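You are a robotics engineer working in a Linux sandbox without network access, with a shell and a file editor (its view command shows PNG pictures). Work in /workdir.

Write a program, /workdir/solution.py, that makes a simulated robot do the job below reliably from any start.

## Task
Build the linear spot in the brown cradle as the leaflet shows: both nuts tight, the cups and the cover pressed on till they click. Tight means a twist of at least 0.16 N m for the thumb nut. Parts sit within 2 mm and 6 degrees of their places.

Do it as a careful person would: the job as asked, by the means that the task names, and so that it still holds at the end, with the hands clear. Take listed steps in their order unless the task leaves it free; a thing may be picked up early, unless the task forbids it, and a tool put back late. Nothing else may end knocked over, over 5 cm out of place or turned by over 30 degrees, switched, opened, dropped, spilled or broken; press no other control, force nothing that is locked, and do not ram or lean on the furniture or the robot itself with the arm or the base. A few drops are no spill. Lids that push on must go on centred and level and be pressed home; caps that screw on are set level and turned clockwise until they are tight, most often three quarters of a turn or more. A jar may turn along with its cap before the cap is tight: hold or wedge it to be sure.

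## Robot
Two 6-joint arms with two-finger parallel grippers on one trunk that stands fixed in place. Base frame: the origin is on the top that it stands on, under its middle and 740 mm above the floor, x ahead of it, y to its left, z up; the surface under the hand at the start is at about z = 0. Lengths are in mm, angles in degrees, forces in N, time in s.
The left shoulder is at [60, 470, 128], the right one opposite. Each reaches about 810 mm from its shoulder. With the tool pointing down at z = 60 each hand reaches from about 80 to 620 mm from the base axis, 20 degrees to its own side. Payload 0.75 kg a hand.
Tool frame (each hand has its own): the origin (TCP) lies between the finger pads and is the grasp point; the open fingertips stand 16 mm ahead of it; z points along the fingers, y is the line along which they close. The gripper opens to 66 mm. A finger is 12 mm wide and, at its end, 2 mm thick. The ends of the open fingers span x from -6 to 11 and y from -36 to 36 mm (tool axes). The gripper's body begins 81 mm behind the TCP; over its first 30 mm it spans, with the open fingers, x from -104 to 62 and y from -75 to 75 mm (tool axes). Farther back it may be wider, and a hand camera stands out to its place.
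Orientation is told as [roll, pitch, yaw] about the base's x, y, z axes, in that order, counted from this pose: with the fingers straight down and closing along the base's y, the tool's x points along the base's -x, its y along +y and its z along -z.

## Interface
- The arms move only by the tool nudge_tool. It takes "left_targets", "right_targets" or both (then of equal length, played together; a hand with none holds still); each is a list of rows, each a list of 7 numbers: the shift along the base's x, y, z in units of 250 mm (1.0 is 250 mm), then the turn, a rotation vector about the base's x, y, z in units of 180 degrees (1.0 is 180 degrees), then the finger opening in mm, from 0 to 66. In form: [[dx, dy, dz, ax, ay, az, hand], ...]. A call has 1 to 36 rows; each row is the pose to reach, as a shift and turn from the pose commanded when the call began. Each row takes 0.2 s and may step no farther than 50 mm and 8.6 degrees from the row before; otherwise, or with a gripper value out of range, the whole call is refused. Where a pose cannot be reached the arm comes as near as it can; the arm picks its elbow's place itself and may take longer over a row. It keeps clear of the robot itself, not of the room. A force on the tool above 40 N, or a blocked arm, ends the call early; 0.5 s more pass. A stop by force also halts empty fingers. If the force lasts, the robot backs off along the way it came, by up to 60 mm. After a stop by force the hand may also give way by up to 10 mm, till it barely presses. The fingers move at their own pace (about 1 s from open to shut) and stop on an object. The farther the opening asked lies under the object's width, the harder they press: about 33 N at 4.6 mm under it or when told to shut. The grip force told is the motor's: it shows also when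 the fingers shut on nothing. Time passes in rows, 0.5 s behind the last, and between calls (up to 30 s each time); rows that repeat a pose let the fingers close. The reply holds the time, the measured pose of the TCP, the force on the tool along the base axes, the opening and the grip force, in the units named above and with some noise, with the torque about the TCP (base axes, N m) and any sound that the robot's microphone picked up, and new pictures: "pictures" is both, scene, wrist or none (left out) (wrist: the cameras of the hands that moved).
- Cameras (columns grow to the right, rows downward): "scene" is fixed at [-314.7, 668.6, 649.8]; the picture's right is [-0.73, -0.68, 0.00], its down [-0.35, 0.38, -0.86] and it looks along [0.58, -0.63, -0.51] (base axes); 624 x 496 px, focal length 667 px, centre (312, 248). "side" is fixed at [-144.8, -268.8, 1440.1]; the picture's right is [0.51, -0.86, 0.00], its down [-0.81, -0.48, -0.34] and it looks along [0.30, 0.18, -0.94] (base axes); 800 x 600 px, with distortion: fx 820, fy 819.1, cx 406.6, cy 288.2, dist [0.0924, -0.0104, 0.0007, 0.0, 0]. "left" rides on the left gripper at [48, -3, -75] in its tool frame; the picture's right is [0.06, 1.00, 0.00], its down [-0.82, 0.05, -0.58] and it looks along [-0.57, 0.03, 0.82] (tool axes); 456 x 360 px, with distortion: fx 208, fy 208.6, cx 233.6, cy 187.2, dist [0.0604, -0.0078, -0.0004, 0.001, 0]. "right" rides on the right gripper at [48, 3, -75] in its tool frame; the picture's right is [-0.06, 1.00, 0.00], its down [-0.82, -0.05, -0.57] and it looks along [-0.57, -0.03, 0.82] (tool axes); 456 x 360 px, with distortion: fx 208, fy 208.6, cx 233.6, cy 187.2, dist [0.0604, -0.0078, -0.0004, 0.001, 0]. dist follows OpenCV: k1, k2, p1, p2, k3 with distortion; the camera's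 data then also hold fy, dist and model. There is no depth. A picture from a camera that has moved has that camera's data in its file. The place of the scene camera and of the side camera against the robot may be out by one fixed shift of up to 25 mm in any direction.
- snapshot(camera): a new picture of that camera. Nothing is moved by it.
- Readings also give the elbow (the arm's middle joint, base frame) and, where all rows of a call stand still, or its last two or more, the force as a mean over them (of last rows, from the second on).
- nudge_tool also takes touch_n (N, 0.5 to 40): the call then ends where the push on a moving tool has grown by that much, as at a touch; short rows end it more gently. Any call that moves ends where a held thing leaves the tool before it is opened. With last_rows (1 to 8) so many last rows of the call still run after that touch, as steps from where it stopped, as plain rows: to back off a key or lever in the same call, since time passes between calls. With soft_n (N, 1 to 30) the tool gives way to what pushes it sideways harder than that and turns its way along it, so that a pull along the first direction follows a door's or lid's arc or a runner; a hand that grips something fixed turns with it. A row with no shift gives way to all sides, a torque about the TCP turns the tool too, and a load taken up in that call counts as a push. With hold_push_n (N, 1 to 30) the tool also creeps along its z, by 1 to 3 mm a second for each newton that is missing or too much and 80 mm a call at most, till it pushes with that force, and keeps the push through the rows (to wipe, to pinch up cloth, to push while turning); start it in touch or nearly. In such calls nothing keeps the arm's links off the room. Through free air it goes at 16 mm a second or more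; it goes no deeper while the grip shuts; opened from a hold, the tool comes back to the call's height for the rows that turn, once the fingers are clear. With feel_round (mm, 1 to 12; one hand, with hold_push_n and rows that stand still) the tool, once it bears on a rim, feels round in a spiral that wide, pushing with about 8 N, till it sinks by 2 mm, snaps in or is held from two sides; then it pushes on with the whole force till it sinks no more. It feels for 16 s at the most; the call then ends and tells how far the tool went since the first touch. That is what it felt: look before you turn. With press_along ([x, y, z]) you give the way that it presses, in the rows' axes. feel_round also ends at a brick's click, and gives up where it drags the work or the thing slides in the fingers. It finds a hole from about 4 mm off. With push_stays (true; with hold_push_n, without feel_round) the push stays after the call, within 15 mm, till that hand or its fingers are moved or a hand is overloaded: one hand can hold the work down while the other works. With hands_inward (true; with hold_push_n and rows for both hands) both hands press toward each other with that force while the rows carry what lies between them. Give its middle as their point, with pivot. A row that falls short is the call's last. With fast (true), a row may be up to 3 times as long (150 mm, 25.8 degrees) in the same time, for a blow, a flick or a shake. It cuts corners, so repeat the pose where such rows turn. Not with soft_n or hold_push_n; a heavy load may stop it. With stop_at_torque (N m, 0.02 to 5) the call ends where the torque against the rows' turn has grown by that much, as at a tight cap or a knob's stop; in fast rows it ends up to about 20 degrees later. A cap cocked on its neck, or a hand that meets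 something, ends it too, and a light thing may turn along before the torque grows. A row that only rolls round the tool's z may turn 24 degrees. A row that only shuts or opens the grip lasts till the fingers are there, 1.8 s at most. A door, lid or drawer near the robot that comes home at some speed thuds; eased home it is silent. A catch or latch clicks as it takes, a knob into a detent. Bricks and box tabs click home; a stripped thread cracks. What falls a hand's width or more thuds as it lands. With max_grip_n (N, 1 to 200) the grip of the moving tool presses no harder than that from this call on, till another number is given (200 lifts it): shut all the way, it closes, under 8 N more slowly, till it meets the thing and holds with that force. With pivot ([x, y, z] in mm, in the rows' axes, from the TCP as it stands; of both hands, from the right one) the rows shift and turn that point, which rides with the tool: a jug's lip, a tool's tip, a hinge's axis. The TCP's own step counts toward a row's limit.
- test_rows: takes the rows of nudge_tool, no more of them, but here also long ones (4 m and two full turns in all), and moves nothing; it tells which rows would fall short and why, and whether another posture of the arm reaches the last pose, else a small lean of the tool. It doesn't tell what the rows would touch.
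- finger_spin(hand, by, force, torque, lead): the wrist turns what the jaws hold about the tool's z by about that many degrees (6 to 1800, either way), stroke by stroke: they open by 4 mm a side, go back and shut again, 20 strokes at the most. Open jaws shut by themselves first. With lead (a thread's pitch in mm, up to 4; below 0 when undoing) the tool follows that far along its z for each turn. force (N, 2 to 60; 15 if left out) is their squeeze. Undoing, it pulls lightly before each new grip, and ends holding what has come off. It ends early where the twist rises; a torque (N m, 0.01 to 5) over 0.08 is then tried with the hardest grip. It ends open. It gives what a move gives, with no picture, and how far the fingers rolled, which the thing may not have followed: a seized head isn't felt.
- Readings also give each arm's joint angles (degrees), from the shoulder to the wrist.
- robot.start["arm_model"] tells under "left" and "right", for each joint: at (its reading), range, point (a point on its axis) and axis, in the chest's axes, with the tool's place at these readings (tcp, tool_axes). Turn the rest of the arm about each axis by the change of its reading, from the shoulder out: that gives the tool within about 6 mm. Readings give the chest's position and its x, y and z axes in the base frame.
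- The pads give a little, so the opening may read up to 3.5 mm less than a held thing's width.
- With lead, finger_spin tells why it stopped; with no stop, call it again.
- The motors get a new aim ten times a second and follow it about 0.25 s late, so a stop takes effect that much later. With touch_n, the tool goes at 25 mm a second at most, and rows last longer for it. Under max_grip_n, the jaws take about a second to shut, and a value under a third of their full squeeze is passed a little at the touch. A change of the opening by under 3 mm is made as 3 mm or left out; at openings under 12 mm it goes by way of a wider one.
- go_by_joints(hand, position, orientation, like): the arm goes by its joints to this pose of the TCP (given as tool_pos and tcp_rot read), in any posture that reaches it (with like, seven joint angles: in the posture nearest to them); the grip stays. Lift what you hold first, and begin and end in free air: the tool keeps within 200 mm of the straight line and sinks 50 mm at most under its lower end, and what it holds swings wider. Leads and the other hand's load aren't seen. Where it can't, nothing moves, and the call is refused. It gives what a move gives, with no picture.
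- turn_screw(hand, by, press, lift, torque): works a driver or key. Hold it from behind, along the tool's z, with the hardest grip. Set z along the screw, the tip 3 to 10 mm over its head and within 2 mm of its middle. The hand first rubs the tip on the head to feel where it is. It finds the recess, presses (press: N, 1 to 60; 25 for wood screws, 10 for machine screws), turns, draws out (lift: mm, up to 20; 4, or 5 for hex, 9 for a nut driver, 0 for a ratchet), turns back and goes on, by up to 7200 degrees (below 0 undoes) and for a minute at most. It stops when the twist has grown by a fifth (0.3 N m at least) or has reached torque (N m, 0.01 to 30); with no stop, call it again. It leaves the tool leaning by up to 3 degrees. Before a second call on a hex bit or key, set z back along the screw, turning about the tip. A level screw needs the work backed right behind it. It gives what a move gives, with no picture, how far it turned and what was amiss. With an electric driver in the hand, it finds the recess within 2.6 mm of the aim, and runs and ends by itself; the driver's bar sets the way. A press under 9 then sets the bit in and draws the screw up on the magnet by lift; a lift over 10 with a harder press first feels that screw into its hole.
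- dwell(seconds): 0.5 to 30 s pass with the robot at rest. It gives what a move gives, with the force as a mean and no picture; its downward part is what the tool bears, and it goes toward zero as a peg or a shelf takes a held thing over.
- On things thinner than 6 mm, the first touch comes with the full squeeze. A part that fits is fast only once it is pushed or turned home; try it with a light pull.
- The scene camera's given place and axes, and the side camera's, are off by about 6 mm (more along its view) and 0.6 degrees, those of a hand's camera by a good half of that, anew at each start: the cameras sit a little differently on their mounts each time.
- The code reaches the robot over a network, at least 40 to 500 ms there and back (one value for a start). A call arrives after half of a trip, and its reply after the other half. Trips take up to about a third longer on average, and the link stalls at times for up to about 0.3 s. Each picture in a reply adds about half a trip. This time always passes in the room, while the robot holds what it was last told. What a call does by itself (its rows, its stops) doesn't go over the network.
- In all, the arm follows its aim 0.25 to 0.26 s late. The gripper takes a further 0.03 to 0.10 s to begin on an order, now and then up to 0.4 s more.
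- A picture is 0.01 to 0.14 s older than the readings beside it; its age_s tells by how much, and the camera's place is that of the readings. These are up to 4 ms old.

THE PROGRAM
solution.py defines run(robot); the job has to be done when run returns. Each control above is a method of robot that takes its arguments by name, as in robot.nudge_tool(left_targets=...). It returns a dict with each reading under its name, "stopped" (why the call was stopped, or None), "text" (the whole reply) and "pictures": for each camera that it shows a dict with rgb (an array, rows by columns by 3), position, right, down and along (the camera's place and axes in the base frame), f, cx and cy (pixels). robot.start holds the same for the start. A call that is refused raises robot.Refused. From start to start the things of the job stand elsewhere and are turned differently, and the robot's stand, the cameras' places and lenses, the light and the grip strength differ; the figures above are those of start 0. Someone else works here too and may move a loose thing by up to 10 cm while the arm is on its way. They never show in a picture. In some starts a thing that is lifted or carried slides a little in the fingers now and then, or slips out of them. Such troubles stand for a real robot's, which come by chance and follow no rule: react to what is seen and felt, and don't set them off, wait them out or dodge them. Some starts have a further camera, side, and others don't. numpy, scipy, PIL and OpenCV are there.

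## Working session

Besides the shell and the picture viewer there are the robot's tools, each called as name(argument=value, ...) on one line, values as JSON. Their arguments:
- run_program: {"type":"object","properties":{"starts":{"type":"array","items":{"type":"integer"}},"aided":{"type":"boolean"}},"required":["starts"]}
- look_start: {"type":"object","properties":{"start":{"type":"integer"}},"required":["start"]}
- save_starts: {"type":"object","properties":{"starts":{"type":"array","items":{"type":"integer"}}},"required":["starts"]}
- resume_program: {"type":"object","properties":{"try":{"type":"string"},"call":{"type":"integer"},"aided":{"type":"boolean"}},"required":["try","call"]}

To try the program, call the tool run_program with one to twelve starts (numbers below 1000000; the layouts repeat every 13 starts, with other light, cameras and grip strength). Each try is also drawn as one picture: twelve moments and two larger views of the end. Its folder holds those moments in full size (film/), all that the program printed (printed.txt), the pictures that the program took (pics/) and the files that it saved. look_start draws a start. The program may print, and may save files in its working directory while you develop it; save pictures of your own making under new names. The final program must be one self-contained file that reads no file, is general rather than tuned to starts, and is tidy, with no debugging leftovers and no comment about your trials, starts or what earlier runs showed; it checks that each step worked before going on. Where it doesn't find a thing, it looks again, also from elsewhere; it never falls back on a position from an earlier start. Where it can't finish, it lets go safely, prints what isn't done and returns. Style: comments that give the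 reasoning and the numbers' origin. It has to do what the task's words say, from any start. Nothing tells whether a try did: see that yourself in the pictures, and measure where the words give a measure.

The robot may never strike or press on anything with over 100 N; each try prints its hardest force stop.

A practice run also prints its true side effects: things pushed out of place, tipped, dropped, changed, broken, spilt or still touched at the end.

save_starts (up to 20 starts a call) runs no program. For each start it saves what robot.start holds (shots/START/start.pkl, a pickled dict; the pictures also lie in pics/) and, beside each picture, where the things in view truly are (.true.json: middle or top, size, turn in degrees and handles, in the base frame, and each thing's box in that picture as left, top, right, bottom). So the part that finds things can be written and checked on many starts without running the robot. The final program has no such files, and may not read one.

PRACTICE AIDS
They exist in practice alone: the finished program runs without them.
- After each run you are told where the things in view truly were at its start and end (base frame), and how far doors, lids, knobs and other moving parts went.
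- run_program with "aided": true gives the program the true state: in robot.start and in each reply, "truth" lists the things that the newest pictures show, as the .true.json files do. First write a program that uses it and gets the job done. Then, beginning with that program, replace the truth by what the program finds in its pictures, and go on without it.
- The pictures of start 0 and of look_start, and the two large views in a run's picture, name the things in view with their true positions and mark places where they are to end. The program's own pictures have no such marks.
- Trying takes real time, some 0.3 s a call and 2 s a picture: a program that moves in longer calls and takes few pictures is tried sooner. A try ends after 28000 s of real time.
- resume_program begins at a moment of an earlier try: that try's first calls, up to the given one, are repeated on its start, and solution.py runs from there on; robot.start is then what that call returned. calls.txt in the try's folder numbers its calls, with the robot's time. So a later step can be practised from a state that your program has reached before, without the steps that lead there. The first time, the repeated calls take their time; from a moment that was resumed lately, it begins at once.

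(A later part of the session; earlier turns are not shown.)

```bash
cd /workdir/dev; sed -n 1,420p src/i_job.py
```

```text
# --------------------------------------------------------------------------------------
# The job.
# --------------------------------------------------------------------------------------
# In the leaflet's order. `places` run along the cradle. The rest are heights of the underside: when
# seated; at the gates, where the part meets something that it has to pass; and where it is let go.
Step = collections.namedtuple('Step', 'places seat gates let_go')
STEPS = {'sink': Step((0,), 10.0, (18.0,), 8.5), 'bar': Step((0,), 40.0, (64.0,), 39.0),
         'strip': Step((0,), 44.0, (64.0,), 43.0), 'carrier': Step((0,), 46.0, (64.0,), 44.6),
         'nut': Step(STUDS, 54.0, (64.0,), 56.6), 'lens': Step(CELLS, 48.0, (54.0,), 48.6),
         'cup': Step(CELLS, 54.0, (62.6,), 62.8), 'clip': Step(TABS, 25.0, (39.5,), 25.0),
         'cover': Step((0,), 36.3, (68.0, 54.0, 40.0), 35.8)}
PRESSED = ('cup', 'cover')           # they stand 1.5 mm proud till they snap
LOADS = {'sink': 3.0, 'bar': 2.0, 'carrier': 0.4, 'cover': 0.6}         # N, from the arm's sag
HOVER = 6.0
TIGHT = 0.16 + 0.065                # N m: the task's figure, and the wrist's friction as a free nut shows it
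# Radius about the shoulder, tilt and azimuths whose pictures cover an arm's half of the table.
SURVEY = ((175, -22, (20, -20, -60, -100)), (260, 0, (-85, -35, 15)),
          (390, 0, (5, -35, -75)), (470, 15, (-65, -35, -5)))
SWINGS = (0, 12, -12)                                       # degrees by which a repeated sweep is turned
CAMERA_DOUBT = spread(0.4, 0.12)                            # what calibration leaves
STACK_DOUBT = spread((0.8, 0.8, 0.05), (0.02, 0.02, 0.3))   # the play in the cradle


def note(*words):
    print(*words)


def gap_of(a, b):
    twist = to_twist(inverse(b) @ a)
    return np.r_[twist[:3], twist[3:] / DEG]


def levelled(pose, height):
    return lying(*pose[:2, 3], yaw_of(pose), height)


def at_rest(pose):
    """A shadow can make a flat part seem 3 degrees askew, which would keep one finger off the table.
    What seems nearly level is level; a part that lies half on the rails slopes by 3.5 degrees or more."""
    if abs(pose[2, 0]) > 1.5 * DEG or pose[2, 2] < math.cos(5 * DEG):
        return pose
    return levelled(pose, pose[2, 3] * (pose[2, 3] > 3))


class Job:
    def __init__(self, robot):
        self.link = Link(robot)
        self.arms = [Arm(self.link, side) for side in ('left', 'right')]
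        self.arms[0].other, self.arms[1].other = self.arms[::-1]
        self.room = Room(self.arms)
        self.source = None              # where the part in hand was taken from
        self.first_hold = None          # and how it lay in the fingers then
        self.last_seen = {}             # kind: where a part went missing
        self.searches = 0

    @property
    def cradle(self):
        return self.room.fixed[0].pose

    # ---- Moving about ----
    @staticmethod
    def parking(arm):
        return arm.from_polar([0, 250, 190, 0, 0, 0])

    def travel(self, arm, goal, opening=None):
        if arm.lost:
            arm.rise()
        arm.follow(self.room.route(arm, goal, opening or arm.opening), opening)

    def park(self, arm):
        if np.linalg.norm(arm.tool[:3, 3] - self.parking(arm)[:3, 3]) > 20:
            self.travel(arm, self.parking(arm))

    # ---- Looking ----
    def sweep(self, arm, swing):
        """At 200 mm the hand passes over everything, the leaflet included."""
        pictures = []
        for radius, tilt, azimuths in SURVEY:
            for azimuth in (np.array(azimuths) + swing) * DEG * arm.sign:
                place = arm.shoulder[:2] + radius * np.array([math.cos(azimuth), math.sin(azimuth)])
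                self.travel(arm, hand_pose((*place, 200), azimuth, tilt * DEG), 66)
                pictures.append(arm.look())
        self.park(arm)
        return pictures

    def study_cradle(self, arm, seed):
        """Pictures of the cradle with the wrist bent many ways, which tells its joints' errors apart."""
        random, poses, solids = np.random.default_rng(seed), [], self.room.solids()
        for _ in range(3000):
            tool = hand_pose((0, 0, 0), -arm.sign * random.uniform(-50, 170) * DEG,
                             random.uniform(-10, 35) * DEG, random.uniform(-20, 20) * DEG)
            target = carry(self.cradle, (arm.sign * np.sign(self.cradle[1, 0]) * random.uniform(0, 100), 15, PLATE_TOP))
            tool[:3, 3] = target - carry(tool @ arm.mount, unit((0, -0.35, 1)) * random.uniform(160, 240))
            # Uncalibrated, the hand may be 25 mm off, and the tallest part has 54.
            if (len(poses) < 10 and tool[2, 3] > 95 and arm.strain(tool, 6) < math.inf
                    and self.room.clearance(solids, [tool], hand_balls(66))[0] > 50):
                poses.append(tool)
        pictures = []
        for tool in sorted(poses, key=lambda pose: arm.polar(pose)[5]):
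            self.travel(arm, tool)
            pictures.append(arm.look())
        self.park(arm)
        return pictures

    def without_leaflet(self, pictures):
        """Its white and its drawings would pass for parts."""
        board = [(0, y, z) for y in np.linspace(-211, 211, 30) for z in np.linspace(0, 298, 20)]
        for picture in pictures:
            picture.mask(carry(inverse(picture.pose) @ self.room.fixed[1].pose, board), 3)
        return pictures

    def take_stock(self, pictures, missing=None):
        """The distinct kinds go first and rule out their places for the others."""
        top, self.room.loose = TopView(self.without_leaflet(pictures)), []
        for kind in ('strip', 'bar', 'cover', 'carrier', 'sink', 'nut', 'clip', 'cup', 'lens'):
            if self.goals(kind):
                self.room.loose += top.parts(kind, len(self.goals(kind)), self.room.solids(), kind == missing)
        note('stock', [(thing.kind, round(thing.score, 2), *map(round, thing.pose[:3, 3])) for thing in self.room.loose], len(self.room.loose))

    def find_cradle(self):
        """Finds it and calibrates both arms on it, if need be anew from other places. Gives the
        pictures. A sound calibration finds nine in ten of its edges."""
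        for attempt, swing in enumerate(SWINGS):
            pictures = []
            for arm in self.arms:
                arm.errors[:] = 0
                own = self.sweep(arm, swing)
                arm.table_colour = np.median([np.median(picture.rgb[picture.clear], 0) for picture in own], 0)
                pictures += own
            top = TopView(pictures)
            for pose in top.cradles():
                self.room.fixed = [Thing('cradle', pose), Thing('leaflet', top.leaflet())]
                for index, arm in enumerate(self.arms):
                    pictures += self.study_cradle(arm, 2 * attempt + index)
                if calibrate(self.arms, pictures, self.room.fixed[0]) > 0.8:
                    return pictures
        self.room.fixed = []
        raise Trouble('the cradle is not to be seen')

    def survey(self):
        for arm in self.arms:
            arm.reset(self.parking(arm))
        pictures = self.find_cradle()
        cradle, leaflet = self.room.fixed
        leaflet.pose = Fit(views_of(pictures, leaflet.pose, 20), leaflet.shape, TopView(pictures).leaflet(),
                           spread(5, 2), (7, 4, 2)).pose
        rails = Thing('rails', cradle.pose)
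        self.room.fixed.append(rails)
        self.take_stock(pictures)
        # The parts that lie flat on the table spread the calibration over all of it.
        sightings = [(picture, cradle, cradle.shape) for picture in pictures]
        for thing in self.room.loose:
            if thing.kind not in ('bar', 'strip', 'sink') and abs(thing.pose[2, 3]) < 6:
                thing.pose = levelled(thing.pose, 0.0)
                sightings += [(picture, thing, thing.shape) for picture, _ in views_of(pictures, thing.pose)]
        adjust(self.arms, sightings, (4, 2.5, 1.5, 1.5))
        note('calibration', cradle.pose[:2, 3], yaw_of(cradle.pose) / DEG)
        rails.pose = cradle.pose
        for thing in self.room.loose:
            thing.pose = Fit(views_of(pictures, thing.pose), thing.shape, thing.pose, spread(2, 1), (3, 1.5, 1.5)).pose

    def lose(self, thing):
        self.room.loose.remove(thing)
        self.last_seen[thing.kind] = thing.pose[:3, 3] * (1, 1, 0)

    def look_round(self, place, distance, slant):
        """Pictures of a place from three sides, by the nearer arm."""
        arm, pictures = min(self.arms, key=lambda arm: np.linalg.norm(arm.shoulder - place)), []
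        self.park(arm.other)
        inward = lying(0, 0, math.atan2(*(arm.shoulder - place)[1::-1]))
        for way in ((slant, -slant, 1), (0.6 * slant, 0, 1), (slant, slant, 1)):
            tool = self.room.viewpoint(arm, place, [carry(inward, way)], distance, seed=self.searches)
            if tool is not None:
                self.travel(arm, tool, 66)
                pictures.append(arm.look())
        return self.without_leaflet(pictures)

    def examine(self, thing):
        """Which way up a round part lies shows only from near by, and with its height taken as known.
        Tells whether the part is there."""
        if thing.kind not in ROUND:
            return True
        x, y, z = carry(thing.pose, (0, 0, SIZES[thing.kind][2] / 2))
        place = shift(x, y, min(LANDINGS, key=lambda level: abs(z - 10.5 - level)))
        pictures = self.look_round(place[:3, 3] + 7 * UP, 140, 0.8)
        seen = likeliest(pictures, thing.kind, place @ lies_of(thing.kind), spread((2, 2, 0.4), (1, 1, 10)),
                         self.room.solids(thing))
        note('  examined', self.link.robot.n, round(seen.score, 2), seen.pose[:3, 3], 'axis', seen.pose[:3, 2], 'was', thing.pose[:3, 2])
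        if seen.score > 0.62:
            thing.pose = seen.pose
        return seen.score > 0.62

    def search(self, kind):
        """Looks for a part round where it went missing; else over the whole table."""
        self.searches += 1
        if kind in self.last_seen:
            place = self.last_seen.pop(kind)
            top = TopView(self.look_round(place, 240, 0.5), place[:2] - 190, place[:2] + 190)
            for thing in top.parts(kind, 1, self.room.solids(), True):
                note('  found', self.link.robot.n, round(thing.score, 2), thing.pose[:3, 3], thing.pose[:3, 2], 'near', place)
                self.room.loose.append(thing)
                if self.examine(thing):
                    return
        for arm in self.arms:
            self.park(arm)
        swing = SWINGS[self.searches % 3]
        self.take_stock([picture for arm in self.arms for picture in self.sweep(arm, swing)], kind)
        found = [thing for thing in self.room.loose if thing.kind == kind]
        if not found:
            raise Trouble('no %s is to be seen' % kind)
        for thing in found:
            self.examine(thing)

    def aligned(self, views, things, near, doubt):
        """The rigid motion that brings some things to where the views show them."""
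        frame = shift(near)
        shape = Shape().join(gather(things, 1.0), inverse(frame))
        cover = gather([thing for thing in self.room.things() if thing not in things])
        fit = Fit(views, shape, frame, doubt, (1.5 + 3 * doubt[0, 0] ** 0.5, 1.5, 1.5), cover)
        note('    aligned', [thing.kind for thing in things][:1], gap_of(fit.pose, frame), round(fit.score, 2), round(fit.count))
        return fit.pose @ inverse(frame)

    def steadied(self, picture, near, on_stack=True):
        """A view whose camera pose is corrected by where it shows the cradle and what is built on it."""
        camera = picture.pose
        for things, doubt in ((self.room.fixed[:1], CAMERA_DOUBT), (self.room.built * on_stack, STACK_DOUBT)):
            if things:
                camera = inverse(self.aligned([(picture, camera)], things, near, doubt)) @ camera
        return picture, camera

    def follow_stack(self, pictures, near):
        """The assembly can slide in the cradle, and the carrier on the studs."""
        views = [self.steadied(picture, near, False) for picture in pictures]
        upper = [thing for thing in self.room.built if thing.kind in ('carrier', 'lens', 'cup')]
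        for things, doubt in ((self.room.built, 2 * STACK_DOUBT), (upper, STACK_DOUBT / 4)):
            if things:
                motion = self.aligned(views, things, near, doubt)
                for thing in things:
                    thing.pose = levelled(motion @ thing.pose, thing.pose[2, 3])

    # ---- Taking ----
    def take(self, thing, transfer):
        arm, width = transfer.arm, span(thing.kind, inverse(transfer.grasp))
        thing.pose = at_rest(transfer.source)
        self.park(arm.other)
        self.travel(arm, shift(0, 0, APPROACH) @ thing.pose @ transfer.grasp, min(66, width + 30))
        self.refit(thing, arm.look(), spread((1.5, 1.5, 0.5), (0.5, 0.5, 2)))
        arm.grip(width + 2 * transfer.gap)
        arm.go(shift(0, 0, 6) @ thing.pose @ transfer.grasp, step=10)
        self.refit(thing, arm.look(), spread((0.7, 0.7, 0.4), (0.4, 0.4, 1)))
        tool = thing.pose @ transfer.grasp
        arm.settle(tool, TIP, 1.0, 2 * DEG)
        # The fingertips ride over the thinnest parts unless they are pressed onto the table.
        on_table = thing.kind in ('bar', 'strip') and thing.pose[2, 3] < 5
        short = arm.lower(tool, TIP, -1.5 * on_table, 2.0)
        arm.relax(9.0 * on_table)
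        note('  at grasp', gap_of(arm.tool, tool))
        if short > 4 or abs(arm.grip(0) - width + 1.0) > 3.2:
            self.lose(thing)
            raise Trouble('the fingers did not close on the ' + thing.kind)
        if on_table:
            arm.relax()
        arm.held, arm.hold, arm.load = thing, inverse(arm.tool) @ thing.pose, LOADS.get(thing.kind, 0.1)
        self.source = thing.pose
        self.in_hand(arm, spread((0.5, 2, 0.5), (1, 0.5, 2)), lifted=False)
        self.first_hold = arm.hold
        arm.rise()
        self.in_hand(arm, spread(0.7, 1))

    def refit(self, thing, picture, doubt):
        along = turn('z', yaw_of(thing.pose))
        guesses = [shift(carry(along, (x, y, 0))) @ thing.pose for x in (0, -4, 4) for y in (0, -4, 4)]
        fit = best_fit([(picture, picture.pose)], thing.shape, guesses, within(thing.pose, doubt),
                       gather(self.room.things(thing)))
        note('  refit', thing.kind, gap_of(fit.pose, thing.pose), round(fit.score, 2), round(fit.count))
        if fit.score < 0.48:
            self.lose(thing)
            raise Trouble('the %s is not where it was' % thing.kind)
        thing.pose = fit.pose

    def in_hand(self, arm, doubt, lifted=True):
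        """Finds the part in the fingers. Once lifted it can slide along the pads, and a long one
        can turn between them."""
        picture = arm.look()
        pitches = (0, -4, 4, -9, 9, -15, 15) if is_long(arm.held.kind) else (0,)
        slips = sorted(itertools.product((0, -5, 5), (0, 4, 8), pitches), key=np.linalg.norm) if lifted else [(0, 0, 0)]
        guesses = [shift(x, 0, z + 12) @ turn('y', pitch * DEG) @ shift(0, 0, -12) @ arm.hold for x, z, pitch in slips]
        fit = best_fit([(picture, arm.camera_on_tool())], arm.held.shape, guesses, within(arm.hold, doubt),
                       good=0.7, lead=0.15)
        note('  in hand', gap_of(fit.pose, arm.hold), round(fit.score, 2), round(fit.count), arm.width)
        if fit.score < 0.4 or not arm.holds():
            raise Trouble('the %s has slipped' % arm.held.kind)
        arm.hold, arm.held.pose = fit.pose, picture.tool @ fit.pose

    # ---- Setting on ----
    def preview(self, transfer):
        """The cover hides the assembly from the hand that holds it, and its holes leave the cups
        0.5 mm. So that hand first looks from the same posture, in which its errors are the same."""
        arm = transfer.arm
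        self.park(arm.other)
        self.travel(arm, shift(0, 0, APPROACH) @ transfer.goal @ transfer.grasp, 66)
        picture = arm.look()
        motion = self.aligned([(picture, picture.pose)], self.room.built, transfer.goal[:3, 3], 2 * STACK_DOUBT)
        for thing in self.room.built:
            thing.pose = levelled(motion @ thing.pose, thing.pose[2, 3])
        return transfer._replace(goal=levelled(motion @ transfer.goal, transfer.goal[2, 3]))

    def watch(self, arm, goal, height):
        """The own camera sees little beside a long part, and judges its pitch poorly. So the other
        one comes to where it sees the part's end from the side and from above."""
        watcher, across = arm.other, self.cradle[:3, 1]
        end = 95 * is_long(arm.held.kind) * np.sign(goal[1, 0]) * watcher.sign
        below = -15 if arm.held.kind == 'cover' else SIZES[arm.held.kind][2] / 2
        target = carry(levelled(goal, height), (end, 0, below))
        others = np.vstack([self.room.balls_of(arm) + (0, 0, z, 0) for z in (goal[2, 3] - height, 0, APPROACH)])
        tool = self.room.viewpoint(watcher, target, (across + UP, -across + UP), 135, others)
        if tool is None:
            return [arm]
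        self.travel(watcher, tool, 66)
        return [watcher, arm]

    def measure(self, arm, goal, doubt, lookers):
        """Finds the held part against the assembly, and so how the hand in effect holds it."""
        thing, pictures = arm.held, [looker.look() for looker in lookers]
        thing.pose = pictures[-1].tool @ arm.hold
        views = [self.steadied(picture, goal[:3, 3]) for picture in pictures]
        guesses = [thing.pose @ shift(x) for x in ((0, -4, 4, -8, 8) if is_long(thing.kind) else (0,))]
        guesses.append(pictures[-1].tool @ self.first_hold)
        fit = best_fit(views, thing.shape, guesses, doubt, gather(self.room.things(thing)))
        note('  measured', gap_of(fit.pose, thing.pose), round(fit.score, 2), 'off', gap_of(fit.pose, goal))
        if fit.score < 0.55:
            return self.in_hand(arm, spread(1, 1.5))
        thing.pose, arm.hold = fit.pose, inverse(pictures[-1].tool) @ fit.pose

    def line_up(self, arm, gate, lookers):
        """Leaves the part hovering so that the shoulder lowers it straight through a gate, and
        tells whether it is within the 2 mm that the tapers take up."""
        twist = (0.25 if is_long(arm.held.kind) else 1.5) * DEG
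        arm.go(arm.over(gate @ inverse(arm.hold), HOVER), step=6)
        for doubt, near in ((spread((2.5, 1, 1), 1), 0.9), (spread(0.4, 0.4), 0.45)):
            self.measure(arm, gate, doubt, lookers)
            off = arm.settle(gate @ inverse(arm.hold), arm.hold[:3, 3], near, twist)
            note('  settled', self.link.robot.n, arm.offset(gate @ inverse(arm.hold), arm.hold[:3, 3])[0] / (1, 1, DEG))
        return off < 2.0

    def lower_part(self, arm, place, height, force=4.0, sway=SWAY):
        """Lowers the held part toward a height, steering it down to a place. Gives the height reached."""
        reached = arm.lower(place @ inverse(arm.hold), arm.hold[:3, 3], height - place[2, 3], force, sway)
        note('  lowered to', height, self.link.robot.n, gap_of(arm.tool @ arm.hold, place), self.link.reply[arm.side + '_wrist_force'])
        return reached + place[2, 3]

    def thread(self, arm, goal, lookers):
        """Takes the held part through its gates and down. Tells whether it got there."""
        step = STEPS[arm.held.kind]
        for height in step.gates:
            gate, below = levelled(goal, height), max(height - 5, step.let_go)
            if not self.line_up(arm, gate, lookers):
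                return False
            if all(self.lower_part(arm, gate, below, 4.0, sway) > below + 3 for sway in (SWAY, 2 * SWAY)):
                return False
        if below > step.let_go:
            self.lower_part(arm, goal, step.let_go, 2.0 if arm.held.kind == 'clip' else 4.0)
        x, y, z = (arm.tool @ arm.hold - goal)[:3, 3]
        return math.hypot(x, y) < 4 and z < max(10, step.let_go - step.seat + 4)

    def insert(self, arm, goal):
        """Gives the arms whose cameras see the part at its place."""
        top = STEPS[arm.held.kind].gates[0]
        above = levelled(goal, top + HOVER + 12)
        self.travel(arm, above @ inverse(arm.hold))
        lookers = [arm]
        for attempt in range(3):
            self.in_hand(arm, spread(1, 1.5))
            slid = np.linalg.norm(arm.hold[:3, 3] - self.first_hold[:3, 3]) > 1.3
            if len(lookers) == 1 and (is_long(arm.held.kind) or slid or attempt):
                lookers = self.watch(arm, goal, top + HOVER)
            if self.thread(arm, goal, lookers):
                return lookers
            arm.rise(above[2, 3] - (arm.tool @ arm.hold)[2, 3])
        raise Trouble('the %s does not go on' % arm.held.kind)

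    def release(self, arm):
        thing = arm.held
        thing.pose, arm.held, arm.load = arm.tool @ arm.hold, None, 0.0
        arm.relax()
        arm.grip(span(thing.kind, arm.hold) + 7)
        if abs(arm.tool[2, 1]) > 0.5:
            # The hand leans sideways, with one finger under the part.
            arm.go(arm.tool @ shift(0, 0, -25), step=5)
        arm.rise()

    def set_down(self, arm, spot):
        thing = arm.held
        self.travel(arm, shift(0, 0, 15) @ spot @ inverse(arm.hold))
        self.in_hand(arm, spread(1, 1.5))
        arm.go(shift(0, 0, 4) @ spot @ inverse(arm.hold), step=5)
        self.lower_part(arm, spot, spot[2, 3] - 1.5, 2.0, 0.0)
        self.release(arm)
        thing.pose = shift(np.r_[thing.pose[:2, 3] - spot[:2, 3], 0]) @ spot
        if spot[2, 2] < 0.99:
            self.lose(thing)            # it was let go leaning, and has dropped onto a face

    # ---- Making fast ----
    def regrip(self, arm, seat, roll):
        """Takes a nut anew, with the wrist rolled back and the fingertips 6 mm over the nut's seat."""
        arm.grip(SIZES['nut'][1] + 9)
        if arm.lost:
            arm.rise()
        tool = hand_pose(carry(seat, (0, 0, 6 + TIP[2])), 0.0)
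        tool = tool @ turn('z', roll - arm.angles_for(tool)[5])
        arm.roll(roll, 22 * DEG)
        x, y, z = (arm.tool - tool)[:3, 3]
        if abs(z) > 3.0:
            arm.go(shift(0, 0, max(4.0, z - 15)) @ tool, step=8)
        if abs(z) > 3.0 or math.hypot(x, y) > 2.0:
            arm.settle(tool, np.zeros(3), 1.0, 5 * DEG)
            arm.lower(tool, np.zeros(3))
            arm.relax()
```

```bash
cd /workdir/dev; sed -n 420,700p src/i_job.py
```

```text
            arm.relax()
        note('   regrip', self.link.robot.n, arm.tool[:3, 3] - tool[:3, 3])
        if abs(arm.grip(0) - SIZES['nut'][1]) > 3:
            raise Trouble('the nut is not between the fingers')

    def tighten(self, arm, seat):
        """Turns on in steps of 3 degrees, and gives the highest torque. The pads slip at a reading of
        0.25 to 0.35 N m and would then walk off the nut, so it is taken anew instead."""
        best = 0.0
        for roll in np.array([0, -30, 20, -50]) * DEG:
            self.regrip(arm, seat, roll)
            torques = []
            while len(torques) < 8 and max(torques, default=0) < 0.3:
                torques.append(arm.roll(roll + 3 * DEG * (len(torques) + 1), 1.5 * DEG))
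            note('   torques', torques)
            arm.relax()
            best = max(best, *torques)
            if not TIGHT < best < 0.28:
                break
        return best

    def screw_down(self, arm, seat):
        """About six turns of 1 mm, in strokes of 240 degrees."""
        for _ in range(18):
            try:
                arm.roll(120 * DEG, 7.5 * DEG, stop_at_torque=0.1)
                note('   stroke', self.link.reply[arm.side + '_wrist_torque'][2], arm.tool[:3, 3] - seat[:3, 3])
            except Trouble:
                if self.tighten(arm, seat) > TIGHT:
                    arm.grip(SIZES['nut'][1] + 9)
                    return arm.rise()
            else:
                arm.relax()
                self.regrip(arm, seat, -120 * DEG)
        raise Trouble('the nut does not get tight')

    def upright_over(self, top, headings):
        """A leaning hand would bear on one side only: the arm and pose that stand best on a place."""
        options = [(arm.strain(shift(0, 0, APPROACH) @ tool, 2) + tilt, arm, tool)
                   for arm in self.arms for heading in headings for tilt in (3, 7, 11, 15)
                   for tool in [hand_pose(top, heading, tilt * DEG) @ shift(-TIP)]]
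        return min(options, key=lambda option: option[0])[1:]

    def press(self, thing):
        """Both fingertips press till it snaps: on the cover beside its middle hole, and in a cup
        as a wedge, which centres itself 6 mm deep where fingertips on the rim would tip it."""
        goal = self.place_of(thing)
        if thing.kind == 'cup':
            top, opening, depths, turns = (0, 0, 21), 11, (3, 10), np.arange(0, 360, 15)
        else:
            top, opening, depths, turns = (16, 0, 39.2), 28, (-2.5, 3), np.array([0, 180])
        arm, tool = self.upright_over(carry(goal, top), yaw_of(goal) + turns * DEG)
        self.park(arm.other)
        self.travel(arm, shift(0, 0, APPROACH) @ tool, 66)
        picture, camera = self.steadied(arm.look(), goal[:3, 3])
        seen = Fit([(picture, camera)], thing.shape, thing.pose, spread((1, 1, 0.2), 0.2),
                   cover=gather(self.room.things(thing))).pose
        note('  now at', gap_of(seen, thing.pose))
        tool = picture.pose @ inverse(camera) @ shift(np.r_[seen[:2, 3] - goal[:2, 3], 0]) @ tool
        arm.go(shift(0, 0, 7) @ tool, opening, step=6)
        arm.settle(tool, TIP, 0.5, 5 * DEG)
        snaps = self.link.snaps
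        with contextlib.suppress(Trouble):
            depth = -arm.lower(tool, TIP, -9, 3.0)
            note('  touch', arm.side, depth, gap_of(arm.tool, tool), arm.width, math.degrees(math.acos(-tool[2, 2])))
            if depths[0] < depth < depths[1]:
                arm.push(TIP)
        # Also after a stop the wedge is drawn together, or it would take the cup along.
        arm.grip(opening - 4)
        arm.rise()
        if self.link.snaps == snaps:
            self.check_seat(thing, [arm], 1.5)
            raise Trouble('the %s did not click' % thing.kind)
        return arm

    def inspections(self, thing, goal, lookers):
        """Pictures of a place, first from where the hands are, then from the side by each arm."""
        for looker in lookers:
            looker.grip(66)
        yield [looker.look() for looker in lookers]
        across, middle = self.cradle[:3, 1], carry(goal, (0, 0, SIZES[thing.kind][2] / 2))
        for arm in (lookers[-1], lookers[-1].other):
            self.park(arm.other)
            tool = self.room.viewpoint(arm, middle, (UP + across, UP - across), 170 if is_long(thing.kind) else 135)
            if tool is not None:
                self.travel(arm, tool, 66)
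                yield [arm.look()]

    def check_seat(self, thing, lookers, proud=0.0):
        """Finds a part at its place, or up to so many mm over it. Heights are judged poorly from
        above, so only after the views from the side does it count as loose again."""
        goal, fits = self.place_of(thing), []
        tilts, slides = ((0, -2, 2, -5, 5), (0, -4, 4)) if is_long(thing.kind) else ((0,), (0,))
        guesses = [goal @ shift(x, 0, z) @ turn('y', tilt * DEG) for z in (0, 4, 8) for tilt in tilts for x in slides]
        ends = [(end * SIZES[thing.kind][0] / 2, 0, 0) for end in (-1, 0, 1)]
        thing.pose = goal
        for pictures in self.inspections(thing, goal, lookers):
            views = [self.steadied(picture, goal[:3, 3]) for picture in pictures]
            fit = best_fit(views, thing.shape, guesses, spread(1.5, 1.5), gather(self.room.things(thing)))
            off = carry(inverse(goal) @ fit.pose, ends)
            note('  seat', thing.kind, self.link.robot.n, gap_of(fit.pose, goal), round(fit.score, 2), round(fit.count))
            if fit.score > 0.5 and np.hypot(*off[1, :2]) < 3.0 and off[:, 2].max() < 3.0 + proud:
                thing.pose = levelled(fit.pose, goal[2, 3] + min(proud, 1.5))
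                return pictures
            fits.append(fit)
        fit = max(fits, key=lambda fit: fit.score)
        thing.pose = fit.pose
        self.room.set_on.remove(thing)
        self.room.loose.append(thing)
        if fit.score < 0.6:
            self.lose(thing)
        raise Trouble('the %s is not seated' % thing.kind)

    def accept(self, thing, lookers):
        pictures = self.check_seat(thing, lookers)
        self.room.set_on.remove(thing)
        self.room.built.append(thing)
        self.follow_stack(pictures, thing.pose[:3, 3])
        note('  sink at', gap_of(self.room.built[0].pose, self.cradle)[[0, 1, 5]])

    # ---- The order of work ----
    def places(self, kind):
        step, base = STEPS[kind], self.cradle
        for thing in self.room.built:
            if thing.kind == 'sink' or (thing.kind == 'carrier' and kind in ('lens', 'cup')):
                base = thing.pose
        return [levelled(base, step.seat) @ lying(x, 0, math.pi * (x < 0)) for x in step.places]

    def place_of(self, thing):
        return min(self.places(thing.kind), key=lambda place: math.dist(place[:2, 3], thing.pose[:2, 3]))

    def goals(self, kind):
        """The places that are still free for a kind of part."""
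        taken = [thing.pose[:2, 3] for thing in self.room.built + self.room.set_on if thing.kind == kind]
        return [goal for goal in self.places(kind) if all(math.dist(goal[:2, 3], place) > 12 for place in taken)]

    def is_done(self, kind):
        return sum(thing.kind == kind for thing in self.room.built) == len(STEPS[kind].places)

    def choose(self, kind):
        """Pairs the loose parts with the free places so that few need a second hand. A part that
        lies on the assembly goes first."""
        things, goals = [thing for thing in self.room.loose if thing.kind == kind], self.goals(kind)
        for thing in things:
            if thing.has_fallen:
                transfer = (kind in ROUND and self.room.righting(thing, 80)) or self.room.righting(thing, 60)
                if transfer is None:
                    self.lose(thing)
                    raise Trouble('neither arm can set the %s upright' % kind)
                return thing, transfer, False
        things = [thing for thing in things if thing.pose[2, 3] > 20] or things
        rise = STEPS[kind].gates[0] - STEPS[kind].seat + HOVER + 12
        table = self.room.transfers(things, goals, rise)
        costs = np.array([[min(transfer.cost, 40) if transfer else 50 for transfer in row] for row in table])
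        row, column = min(zip(*linear_sum_assignment(costs)), key=lambda pair: costs[pair])
        # At a cost of 10 the arm is stretched out or leans far; two easy transfers are safer.
        detour = self.room.detour(things[row], goals[column], rise) if costs[row, column] > 10 else None
        if detour and detour.cost + 6 < costs[row, column]:
            return things[row], detour, False
        if table[row][column] is None:
            self.lose(things[row])
            raise Trouble('neither arm can bring the %s to its place' % kind)
        return things[row], table[row][column], True

    def bring(self, kind):
        """Sets one part on its place, or brings it within the other arm's reach."""
        if not any(thing.kind == kind for thing in self.room.loose):
            self.search(kind)
        thing, transfer, direct = self.choose(kind)
        arm = transfer.arm
        note(kind.upper(), self.link.robot.n, round(self.link.reply['t']), arm.side, direct, round(transfer.cost, 1), thing.pose[:3, 3], transfer.goal[:3, 3], 'tilt', round(math.degrees(math.acos(-transfer.grasp[2, 2]))), transfer.gap)
        if direct and kind == 'cover' and thing.pose[2, 3] < 20:
            transfer = self.preview(transfer)
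        self.room.failed.append(transfer.source @ transfer.grasp)
        self.take(thing, transfer)
        self.room.failed.pop()
        if not direct:
            return self.set_down(arm, transfer.goal)
        lookers = self.insert(arm, transfer.goal)
        self.room.loose.remove(thing)
        self.room.set_on.append(thing)
        if kind == 'nut':
            thing.pose, arm.held, arm.load = transfer.goal, None, 0.0
            self.screw_down(arm, transfer.goal)
        else:
            self.release(arm)
        if kind in PRESSED:
            self.follow_stack(self.check_seat(thing, lookers, 1.5), thing.pose[:3, 3])
        else:
            self.accept(thing, lookers)

    def fasten(self, thing):
        """Presses a part home, or takes up one whose fitting was broken off."""
        goal = self.place_of(thing)
        arm = min(self.arms, key=lambda arm: math.dist(arm.shoulder, goal[:3, 3]))
        if thing.kind in PRESSED:
            arm = self.press(thing)
        elif thing.kind == 'nut':
            self.check_seat(thing, [arm], 7.0)
            self.park(arm.other)
            self.travel(arm, hand_pose(carry(goal, (0, 0, 40 + TIP[2])), arm.polar(goal)[0]), 66)
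            self.regrip(arm, goal, -120 * DEG)
            self.screw_down(arm, goal)
        self.accept(thing, [arm])

    def advance(self, kind):
        """All cups are set on before the first is pressed: a jolt could throw a bare lens out of its cell."""
        if self.goals(kind):
            self.bring(kind)
        else:
            self.fasten(self.room.set_on[0])

    def put_back(self, arm):
        """A part that is still held goes to where it lay, or to a free place if that was on the assembly."""
        arm.rise()
        self.set_down(arm, self.source if self.source[2, 3] < 20 else self.room.free_spots(arm.held)[0])

    def put_down(self, arm):
        """However it lies in the fingers, lowers it till it meets the table at the nearest free place."""
        spot = self.room.free_spots(arm.held, arm.tool[:3, 3])[0]
        tool = shift(spot[:3, 3] - (arm.tool @ arm.hold)[:3, 3]) @ arm.tool
        self.travel(arm, shift(0, 0, 20) @ tool)
        self.bring_down(arm)

    @staticmethod
    def bring_down(arm):
        arm.lower(shift(0, 0, -(arm.tool @ arm.hold)[2, 3]) @ arm.tool, TIP, -3, 3.0, 0.0)
        arm.relax()

    def recover(self):
        """Leaves both hands empty and clear of the work. Nothing is let go in the air."""
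        for arm in self.arms:
            for rid_of in (self.put_back, self.put_down, self.bring_down):
                if arm.held is not None and arm.holds():
                    with contextlib.suppress(Trouble):
                        rid_of(arm)
                        break
            if arm.held is not None:
                arm.held.pose = arm.tool @ arm.hold
                self.lose(arm.held)
                arm.held, arm.load = None, 0.0
            if arm.tool[2, 3] < 110:
                with contextlib.suppress(Trouble):
                    arm.grip(arm.width + 8)
                    arm.rise()

    def build(self):
        self.survey()
        for kind in STEPS:
            self.finish(kind)

    def finish(self, kind):
        """Each part may need a second hand, a press and a second try, and a few more turns are spare."""
        reason = None
        for _ in range(4 * len(STEPS[kind].places) + 6):
            try:
                self.advance(kind)
            except Trouble as trouble:
                note('TROUBLE', self.link.robot.n, trouble)
                reason = trouble
                self.recover()
            if self.is_done(kind):
                return
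        raise Trouble('the %s could not be fitted (%s)' % (kind, reason))


def run(robot):
    job = Job(robot)
    try:
        job.build()
        print('The spot is built.')
    except Trouble as trouble:
        missing = [kind for kind in STEPS if not job.is_done(kind)]
        print('Stopped: %s. Not done: %s.' % (trouble, ', '.join(missing)))
    for arm in job.arms:
        with contextlib.suppress(Trouble):
            job.park(arm)
```

```bash
cd /workdir/dev; cat src/f_motion.py; cat h0.py
```

```text
# --------------------------------------------------------------------------------------
# Moving an arm. All poses are true ones; they are turned into commands at the last moment.
# --------------------------------------------------------------------------------------
REACH = 588.0           # shoulder to wrist; the straight arm is 606 long
JOINT_LOW = np.array([-170, -100, 8, -170, 12, -170]) * DEG
JOINT_HIGH = np.array([170, 68, 170, 170, 122, 170]) * DEG
# Wrist, ends of the rail, camera housing (tool axes), and how near test_rows lets each come to the base's axis.
KEEP_OFF = np.array([(0, 0, -HAND, 148), (0, 52, -98, 142), (0, -52, -98, 142), (-78, 0, -108, 120)])
STIFFNESS = np.array([43, 250, 227, 37, 45, 20]) * 1000.0     # N mm for a radian of lead
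WEIGHTS = (5.8, 3.3, 4.4)       # N that the motors leave uncarried at elbow, wrist and hand
BAND = np.array([0.25, 0.40, 0.28, 0.14, 0.11, 0.29]) * DEG
BAND_PER_SAG = np.array([0, 0.3, 0.2, 0, 0, 0])
MOST_LEAD = np.array([9, 9, 9, 0.8, 0.8, 1.5]) * DEG       # at the wrist, about 3 N sideways
MOST_DRAG = 0.75 * DEG  # about 6 N at the hand; the shoulder's friction differs by half of that
APPROACH = 30.0         # the straight way down to a grasp, clear of a small part
SWAY = 1.7              # mm at the hand; just enough to break the wrist loose


def hand_pose(position, heading, tilt=0.0, roll=0.0):
    """Fingers down, the camera looking toward `heading`, the fingertips leaning that way by `tilt`."""
    return shift(np.array(position, float)) @ turn('z', heading) @ turn('y', -tilt) @ turn('x', roll) @ FINGERS_DOWN


def span(kind, hold):
    """A part's size between the pads, given its pose in the tool."""
    length, width, height = SIZES[kind]
    return (length + COIL * (kind == 'clip'), width, height)[np.abs(hold[1, :3]).argmax()]


class Trouble(Exception):
    """A step did not work as planned."""


class Link:
    """The robot and its newest reply, which holds the readings of both arms."""

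    def __init__(self, robot):
        self.robot, self.reply = robot, robot.start
        self.snaps = 0

    def call(self, name, **arguments):
        try:
            self.reply = getattr(self.robot, name)(**arguments)
        except self.robot.Refused as refusal:
            raise Trouble(str(refusal))
        self.snaps += 'snap' in (self.reply.get('heard') or '')
        return self.reply


class Arm(Kinematics):
    """Each joint is a spring between command and link, with dry friction. So a command is the
    wanted angle, plus the spring's stretch under gravity and any wanted push, plus the friction's
    dead band in the way of travel."""

    def __init__(self, link, side):
        super().__init__(side, link.reply)
        self.link = link
        self.aim = self.read_pose(link.reply)           # the commanded pose, in the readings' terms
        self.lost = True                                # is that pose only an estimate?
        self.opening = 66.0
        self.held = self.hold = None                    # the part in the fingers, and its pose in the tool
        self.load = 0.0                                 # N, the weight of what the hand holds
        self.drag = 0.0                                 # by which this shoulder's dead band is wider

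    @property
    def angles(self):
        return self.read_angles(self.link.reply)

    @property
    def commanded(self):
        return self.angles_for(self.aim, False)

    @property
    def tool(self):
        return self.chain(self.angles)[-1]

    @property
    def width(self):
        return self.link.reply[self.side + '_grip_width']

    def is_held_up(self):
        """In free air the upward force reads 2 N at most, but for the load's weight."""
        return self.link.reply[self.side + '_wrist_force'][2] + self.load > 2.5

    def holds(self):
        """The pads give, so the opening reads about 1 mm under the part's width."""
        return abs(self.width - span(self.held.kind, self.hold) + 1.0) < 5

    def held_balls(self):
        return moved(self.hold, outline_balls(self.held.kind))

    def stretch(self, angles, force, point=(0, 0, 0)):
        """How far the commands must lead for the hand to exert a force at a point (tool axes)."""
        frames = self.chain(angles)
        return force @ self.motions(frames, carry(frames[-1], point))[:3] / STIFFNESS

    def sag(self, angles):
        frames = self.chain(angles)
        places = (frames[2][:3, 3], frames[4][:3, 3], carry(frames[5], (-10, 0, -120)), frames[5][:3, 3])
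        torque = sum(weight * self.motions(frames, place)[2] * (np.arange(6) < joints)
                     for weight, place, joints in zip((*WEIGHTS, self.load), places, (2, 4, 6, 6)))
        return torque / STIFFNESS

    def rest(self, angles):
        """The command under which the arm stays where it is."""
        return angles + self.sag(angles)

    def band(self, angles):
        return BAND + BAND_PER_SAG * np.abs(self.sag(angles))

    def strain(self, tool, spare=0.0):
        """0 for an easy posture, more toward a straight arm or a joint's end, infinite beyond."""
        points = carry(tool, KEEP_OFF[:, :3]) - self.shoulder
        length = np.linalg.norm(points[0])
        if length > REACH - spare or (np.hypot(*points.T[:2]) < KEEP_OFF[:, 3] + spare).any():
            return math.inf
        angles = self.angles_for(tool)
        room = np.minimum(angles - JOINT_LOW, JOINT_HIGH - angles) / DEG
        if room.min() < spare:
            return math.inf
        return (max(0.0, length - 540) / 25) ** 2 + (np.maximum(0, 1 - room / (15, 15, 15, 120, 12, 90)) ** 2).sum() * 3

    def raised(self, tool, height):
        """The pose lifted to at least that height, and drawn in as far as the reach demands."""
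        tool = shift(0, 0, max(0.0, height - tool[2, 3])) @ tool
        wrist = carry(tool, (0, 0, -HAND)) - self.shoulder
        excess = math.hypot(*wrist[:2]) - math.sqrt((REACH - 1) ** 2 - wrist[2] ** 2)
        return shift(-unit(wrist * (1, 1, 0)) * max(0.0, excess)) @ tool

    def polar(self, tool):
        """Azimuth, radius and height about the shoulder, lean, and roll. Blending these keeps a
        path within reach and the wrist's roll off its end stops."""
        x, y = tool[:2, 3] - self.shoulder[:2]
        azimuth = math.atan2(y, x)
        local = FINGERS_DOWN @ turn('z', -azimuth) @ tool
        lean = unit(np.cross(UP, local[:3, 2])) * math.acos(min(1.0, local[2, 2]))
        roll = yaw_of(inverse(from_twist(np.r_[0, 0, 0, lean])) @ local)
        return np.r_[azimuth, math.hypot(x, y), tool[2, 3], lean[:2], roll]

    def from_polar(self, polar):
        azimuth, radius, height, lean_x, lean_y, roll = polar
        return (lying(*self.shoulder[:2], azimuth, height) @ shift(radius) @ FINGERS_DOWN
                @ from_twist([0, 0, 0, lean_x, lean_y, 0]) @ turn('z', roll))

    def path(self, goal, start=None, step=28.0):
        """Poses for the rows to a goal, starting and ending gently."""
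        a, b = self.polar(self.tool if start is None else start), self.polar(goal)
        change = b - a
        length = math.hypot(change[0] * max(a[1], b[1]), change[1], change[2])
        swing = abs(change[5] - change[0]) + math.hypot(*change[3:5]) * 1.5
        count = max(1, math.ceil(max(length / step, swing / (6 * DEG))))
        part = np.arange(1, count + 1) / count
        return [self.from_polar(a + change * t) for t in part - 0.25 * np.sin(2 * math.pi * part) / (2 * math.pi)]

    def command(self, commands, opening=None, **options):
        """One call, with a row for each set of joint commands."""
        self.opening = self.opening if opening is None else float(np.clip(opening, 0, 66))
        aims = [self.chain(angles, False)[-1] for angles in commands] or [self.aim]
        rows = [[*difference(aim, self.aim) / np.repeat((250, math.pi), 3), self.opening] for aim in aims]
        options.setdefault('pictures', 'none')
        reply = self.link.call('nudge_tool', **{self.side + '_targets': np.array(rows).tolist()}, **options)
        self.aim = aims[-1]
        short = [name for name in reply if 'out of reach' in name]
        if reply['stopped'] or short:
            # A stop makes the measured pose the commanded one, under which the arm would sink.
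            self.lost = True
            if reply['stopped']:
                self.aim = self.read_pose(reply)
            raise Trouble(reply['stopped'] or short[0])
        return reply

    def reset(self, tool):
        """Rows are relative, and the command is not told. Only this move sets it outright."""
        aim = self.chain(self.rest(self.angles_for(tool)), False)[-1]
        orientation = Rotation.from_matrix((aim @ FINGERS_DOWN)[:3, :3]).as_euler('xyz', degrees=True)
        self.link.call('go_by_joints', hand=self.side, position=aim[:3, 3].tolist(), orientation=orientation.tolist())
        self.aim, self.lost = aim, False

    def follow(self, poses, opening=None, **options):
        """The arm trails by 0.25 s, so the last pose is held for two more rows. Then the lead is
        taken back, or the joints would creep on by it."""
        before, lead, commands = self.angles, np.zeros(6), []
        for pose in poses:
            angles = self.angles_for(pose)
            lead = np.clip(lead + 5 * (angles - before), -self.band(angles), self.band(angles))
            commands.append(self.rest(angles) + lead)
            before = angles
        commands += [commands[-1]] * 2 + [self.rest(before)]
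        while len(commands) > 36:
            self.command(commands[:30], opening)
            commands = commands[30:]
        return self.command(commands, opening, **options)

    def go(self, goal, opening=None, step=28.0, **options):
        if math.dist(carry(goal, (0, 0, -HAND)), self.shoulder) > REACH + 12:
            raise Trouble('the %s arm does not reach that far' % self.side)
        return self.follow(self.path(goal, step=step), opening, **options)

    def look(self):
        """A row that stands still brings the joint readings with the picture; a snapshot does not."""
        return HandPicture(self, self.command([], pictures='wrist'))

    def grip(self, opening, **options):
        self.command([], opening, **options)
        return self.width

    def ease(self, commands, sway=0.0):
        """Blends into new commands. The wrist's joints stick, then jump by 1 to 2 mm at the hand;
        swayed in a shrinking spiral of so many mm they come to rest within 0.5 mm instead."""
        start = self.commanded
        count = max(4 if sway else 2, 1 + int(np.abs(commands - start).sum() / (3 * DEG)))
        rows = [start + (commands - start) * min(1, k / count) for k in range(1, max(count, 12 * bool(sway)) + 2)]
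        for k, row in enumerate(rows[:12]):
            phase = (k + 0.5) * math.pi / 2
            row[3:] += np.array([math.sin(phase), math.cos(phase), math.cos(phase)]) * sway / HAND * (1 - k / 12)
        return self.command(rows)

    def relax(self, push=0.0):
        """Takes all lead off the joints, but for a downward push of so many N."""
        self.ease(self.rest(self.angles) + self.stretch(self.angles, -push * UP))

    def over(self, goal, height):
        """The pose from which the shoulder alone swings the hand down by so many mm to a goal."""
        angles = self.angles_for(goal)
        return self.chain(angles + np.eye(6)[1] * height / self.motions(self.chain(angles), goal[:3, 3])[2, 1])[-1]

    def offset(self, goal, point):
        """What a point of the hand (tool axes) lacks to its goal once the shoulder has swung it to
        the goal's height (x, y and turn about z), and the wrist's turns that would make it up."""
        frames = self.chain(self.angles)
        here = frames[-1] @ shift(np.array(point, float))
        slopes = self.motions(frames, here[:3, 3])
        level = (np.eye(6) - np.outer(slopes[:, 1], np.eye(6)[2]) / slopes[2, 1])[[0, 1, 5]]
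        gap = level @ difference(goal @ shift(np.array(point, float)), here)
        return gap, np.r_[0, 0, 0, np.linalg.solve(level @ slopes[:, 3:], gap)]

    def steered(self, goal, point):
        """The commands with the wrist's moved on toward the goal's line. The three big joints are
        too coarse for this, and are left as they stick."""
        rest = self.rest(self.angles)
        return rest + np.clip(self.commanded + 0.65 * self.offset(goal, point)[1] - rest, -MOST_LEAD, MOST_LEAD)

    def settle(self, goal, point, near=0.5, twist=1.0 * DEG):
        """Lines a point of the hand up over its goal. Gives the mm by which it is still off."""
        for attempt in range(8):
            gap = self.offset(goal, point)[0]
            if np.hypot(*gap[:2]) < near and abs(gap[2]) < twist:
                break
            if np.hypot(*gap[:2]) > 3.0 and attempt < 2:
                self.go(self.over(goal, max(6.0, self.tool[2, 3] - goal[2, 3])), step=4)
            else:
                self.ease(self.steered(goal, point), SWAY)
        return np.hypot(*self.offset(goal, point)[0][:2])

    def lower(self, goal, point, height=0.0, force=4.0, sway=SWAY):
        """Lets a point of the hand down by the shoulder to so many mm over its goal, or till it is
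        held up with about that force. Above the goal the wrist keeps it in line; below, guides do.
        Gives the height reached."""
        before = math.inf
        for _ in range(20):
            angles = self.angles
            frames = self.chain(angles)
            here = carry(frames[-1], point)
            over, lever = here[2] - carry(goal, point)[2], -self.motions(frames, here)[2, 1]
            rest, band = self.rest(angles)[1], self.band(angles)[1] + self.drag
            lead, most = self.commanded[1] - rest, band + force * lever / STIFFNESS[1]
            stalled = lead > most - 0.05 * DEG and before - over < 0.3
            if over < height + 0.6 or (stalled and (self.is_held_up() or self.drag >= MOST_DRAG)):
                break
            if stalled:
                self.drag, most = self.drag + MOST_DRAG / 5, most + MOST_DRAG / 5
            commands = self.steered(goal, point) if over > 0 else self.commanded
            lead = max(lead, 0.2 * band) + (0.6 + 0.6 * (over - height)) / lever
            commands[1], before = rest + min(lead, most), over
            self.ease(commands, sway)
        # With its lead left on, the shoulder would creep on by 0.3 mm a second.
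        self.ease(self.commanded - np.eye(6)[1] * lead)
        return carry(self.tool, point)[2] - carry(goal, point)[2]

    def roll(self, angle, step, **options):
        """Turns the last joint alone to an angle, by so much a row. Gives the torque against it."""
        start = self.commanded
        count = max(1, math.ceil(abs(angle - start[5]) / step))
        rows = [start + np.eye(6)[5] * (angle - start[5]) * k / count for k in range(1, count + 1)]
        return self.command(rows + rows[-1:] * 2, **options)[self.side + '_wrist_torque'][2]

    def push(self, point):
        """Loads the joints' springs just as a downward force at the point needs, so the hand does
        not lean sideways on the work, by 3 N more each time till something snaps. The friction
        takes about 4 N of it; 40 N would stop the robot."""
        angles, start, snaps = self.angles, carry(self.tool, point), self.link.snaps
        rest, lead, before = self.rest(angles), self.stretch(angles, -UP, point), 0
        for force in range(12, 37, 3):
            ramp = np.linspace(before, force, 2 + (force - before) // 2)[1:]
            self.command([rest + lead * part for part in (*ramp, force)])
            before = force
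            note('  pushed', force, carry(self.tool, point) - start, self.width, self.link.reply[self.side + '_wrist_force'])
            if self.link.snaps > snaps or np.linalg.norm(carry(self.tool, point) - start) > 9:
                break
        self.command([rest + lead * part for part in np.linspace(before, 0, 7)[1:]])

    def rise(self, height=APPROACH):
        """Straight up and out of the work, where a lost command can be set anew."""
        self.go(self.raised(self.tool, self.tool[2, 3] + height), step=8)
        if self.lost:
            self.reset(self.tool)
import sys; sys.path.insert(0,'/workdir/dev')
import importlib, shutil, os, time
shutil.copy('/workdir/dev/sol.py','sol.py');sys.path.insert(0,os.getcwd())
from sol import *
from rec import *
real=sys.stdout;sys.stdout = open('out.txt', 'w', buffering=1)
def drive(R,job,fresh,last='cover',limit=3):
  advance=Job.advance;t0=time.time();fails={}
  class Enough(Exception):pass
  def adv(self,kind):
    R.tag=kind;R.keep(str(R.n),job)
    try:advance(self,kind)
    except Trouble:
      fails[kind]=fails.get(kind,0)+1
      if fails[kind]>limit:print(traceback.format_exc());raise Enough()
      raise
    finally:print('   real',round(time.time()-t0),'cpu',round(time.process_time()))
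  Job.advance=adv
  try:
    if fresh:job.survey()
    for kind in STEPS:
      if not job.is_done(kind):job.finish(kind)
      if kind==last:break
    R.keep('end',job)
    for arm in job.arms:job.park(arm)
  except Exception: print(traceback.format_exc())
  finally:
    R.save();print('built',len(job.room.built),'troubles',fails,'t',round(job.link.reply['t']),'real',round(time.time()-t0),file=real)
```

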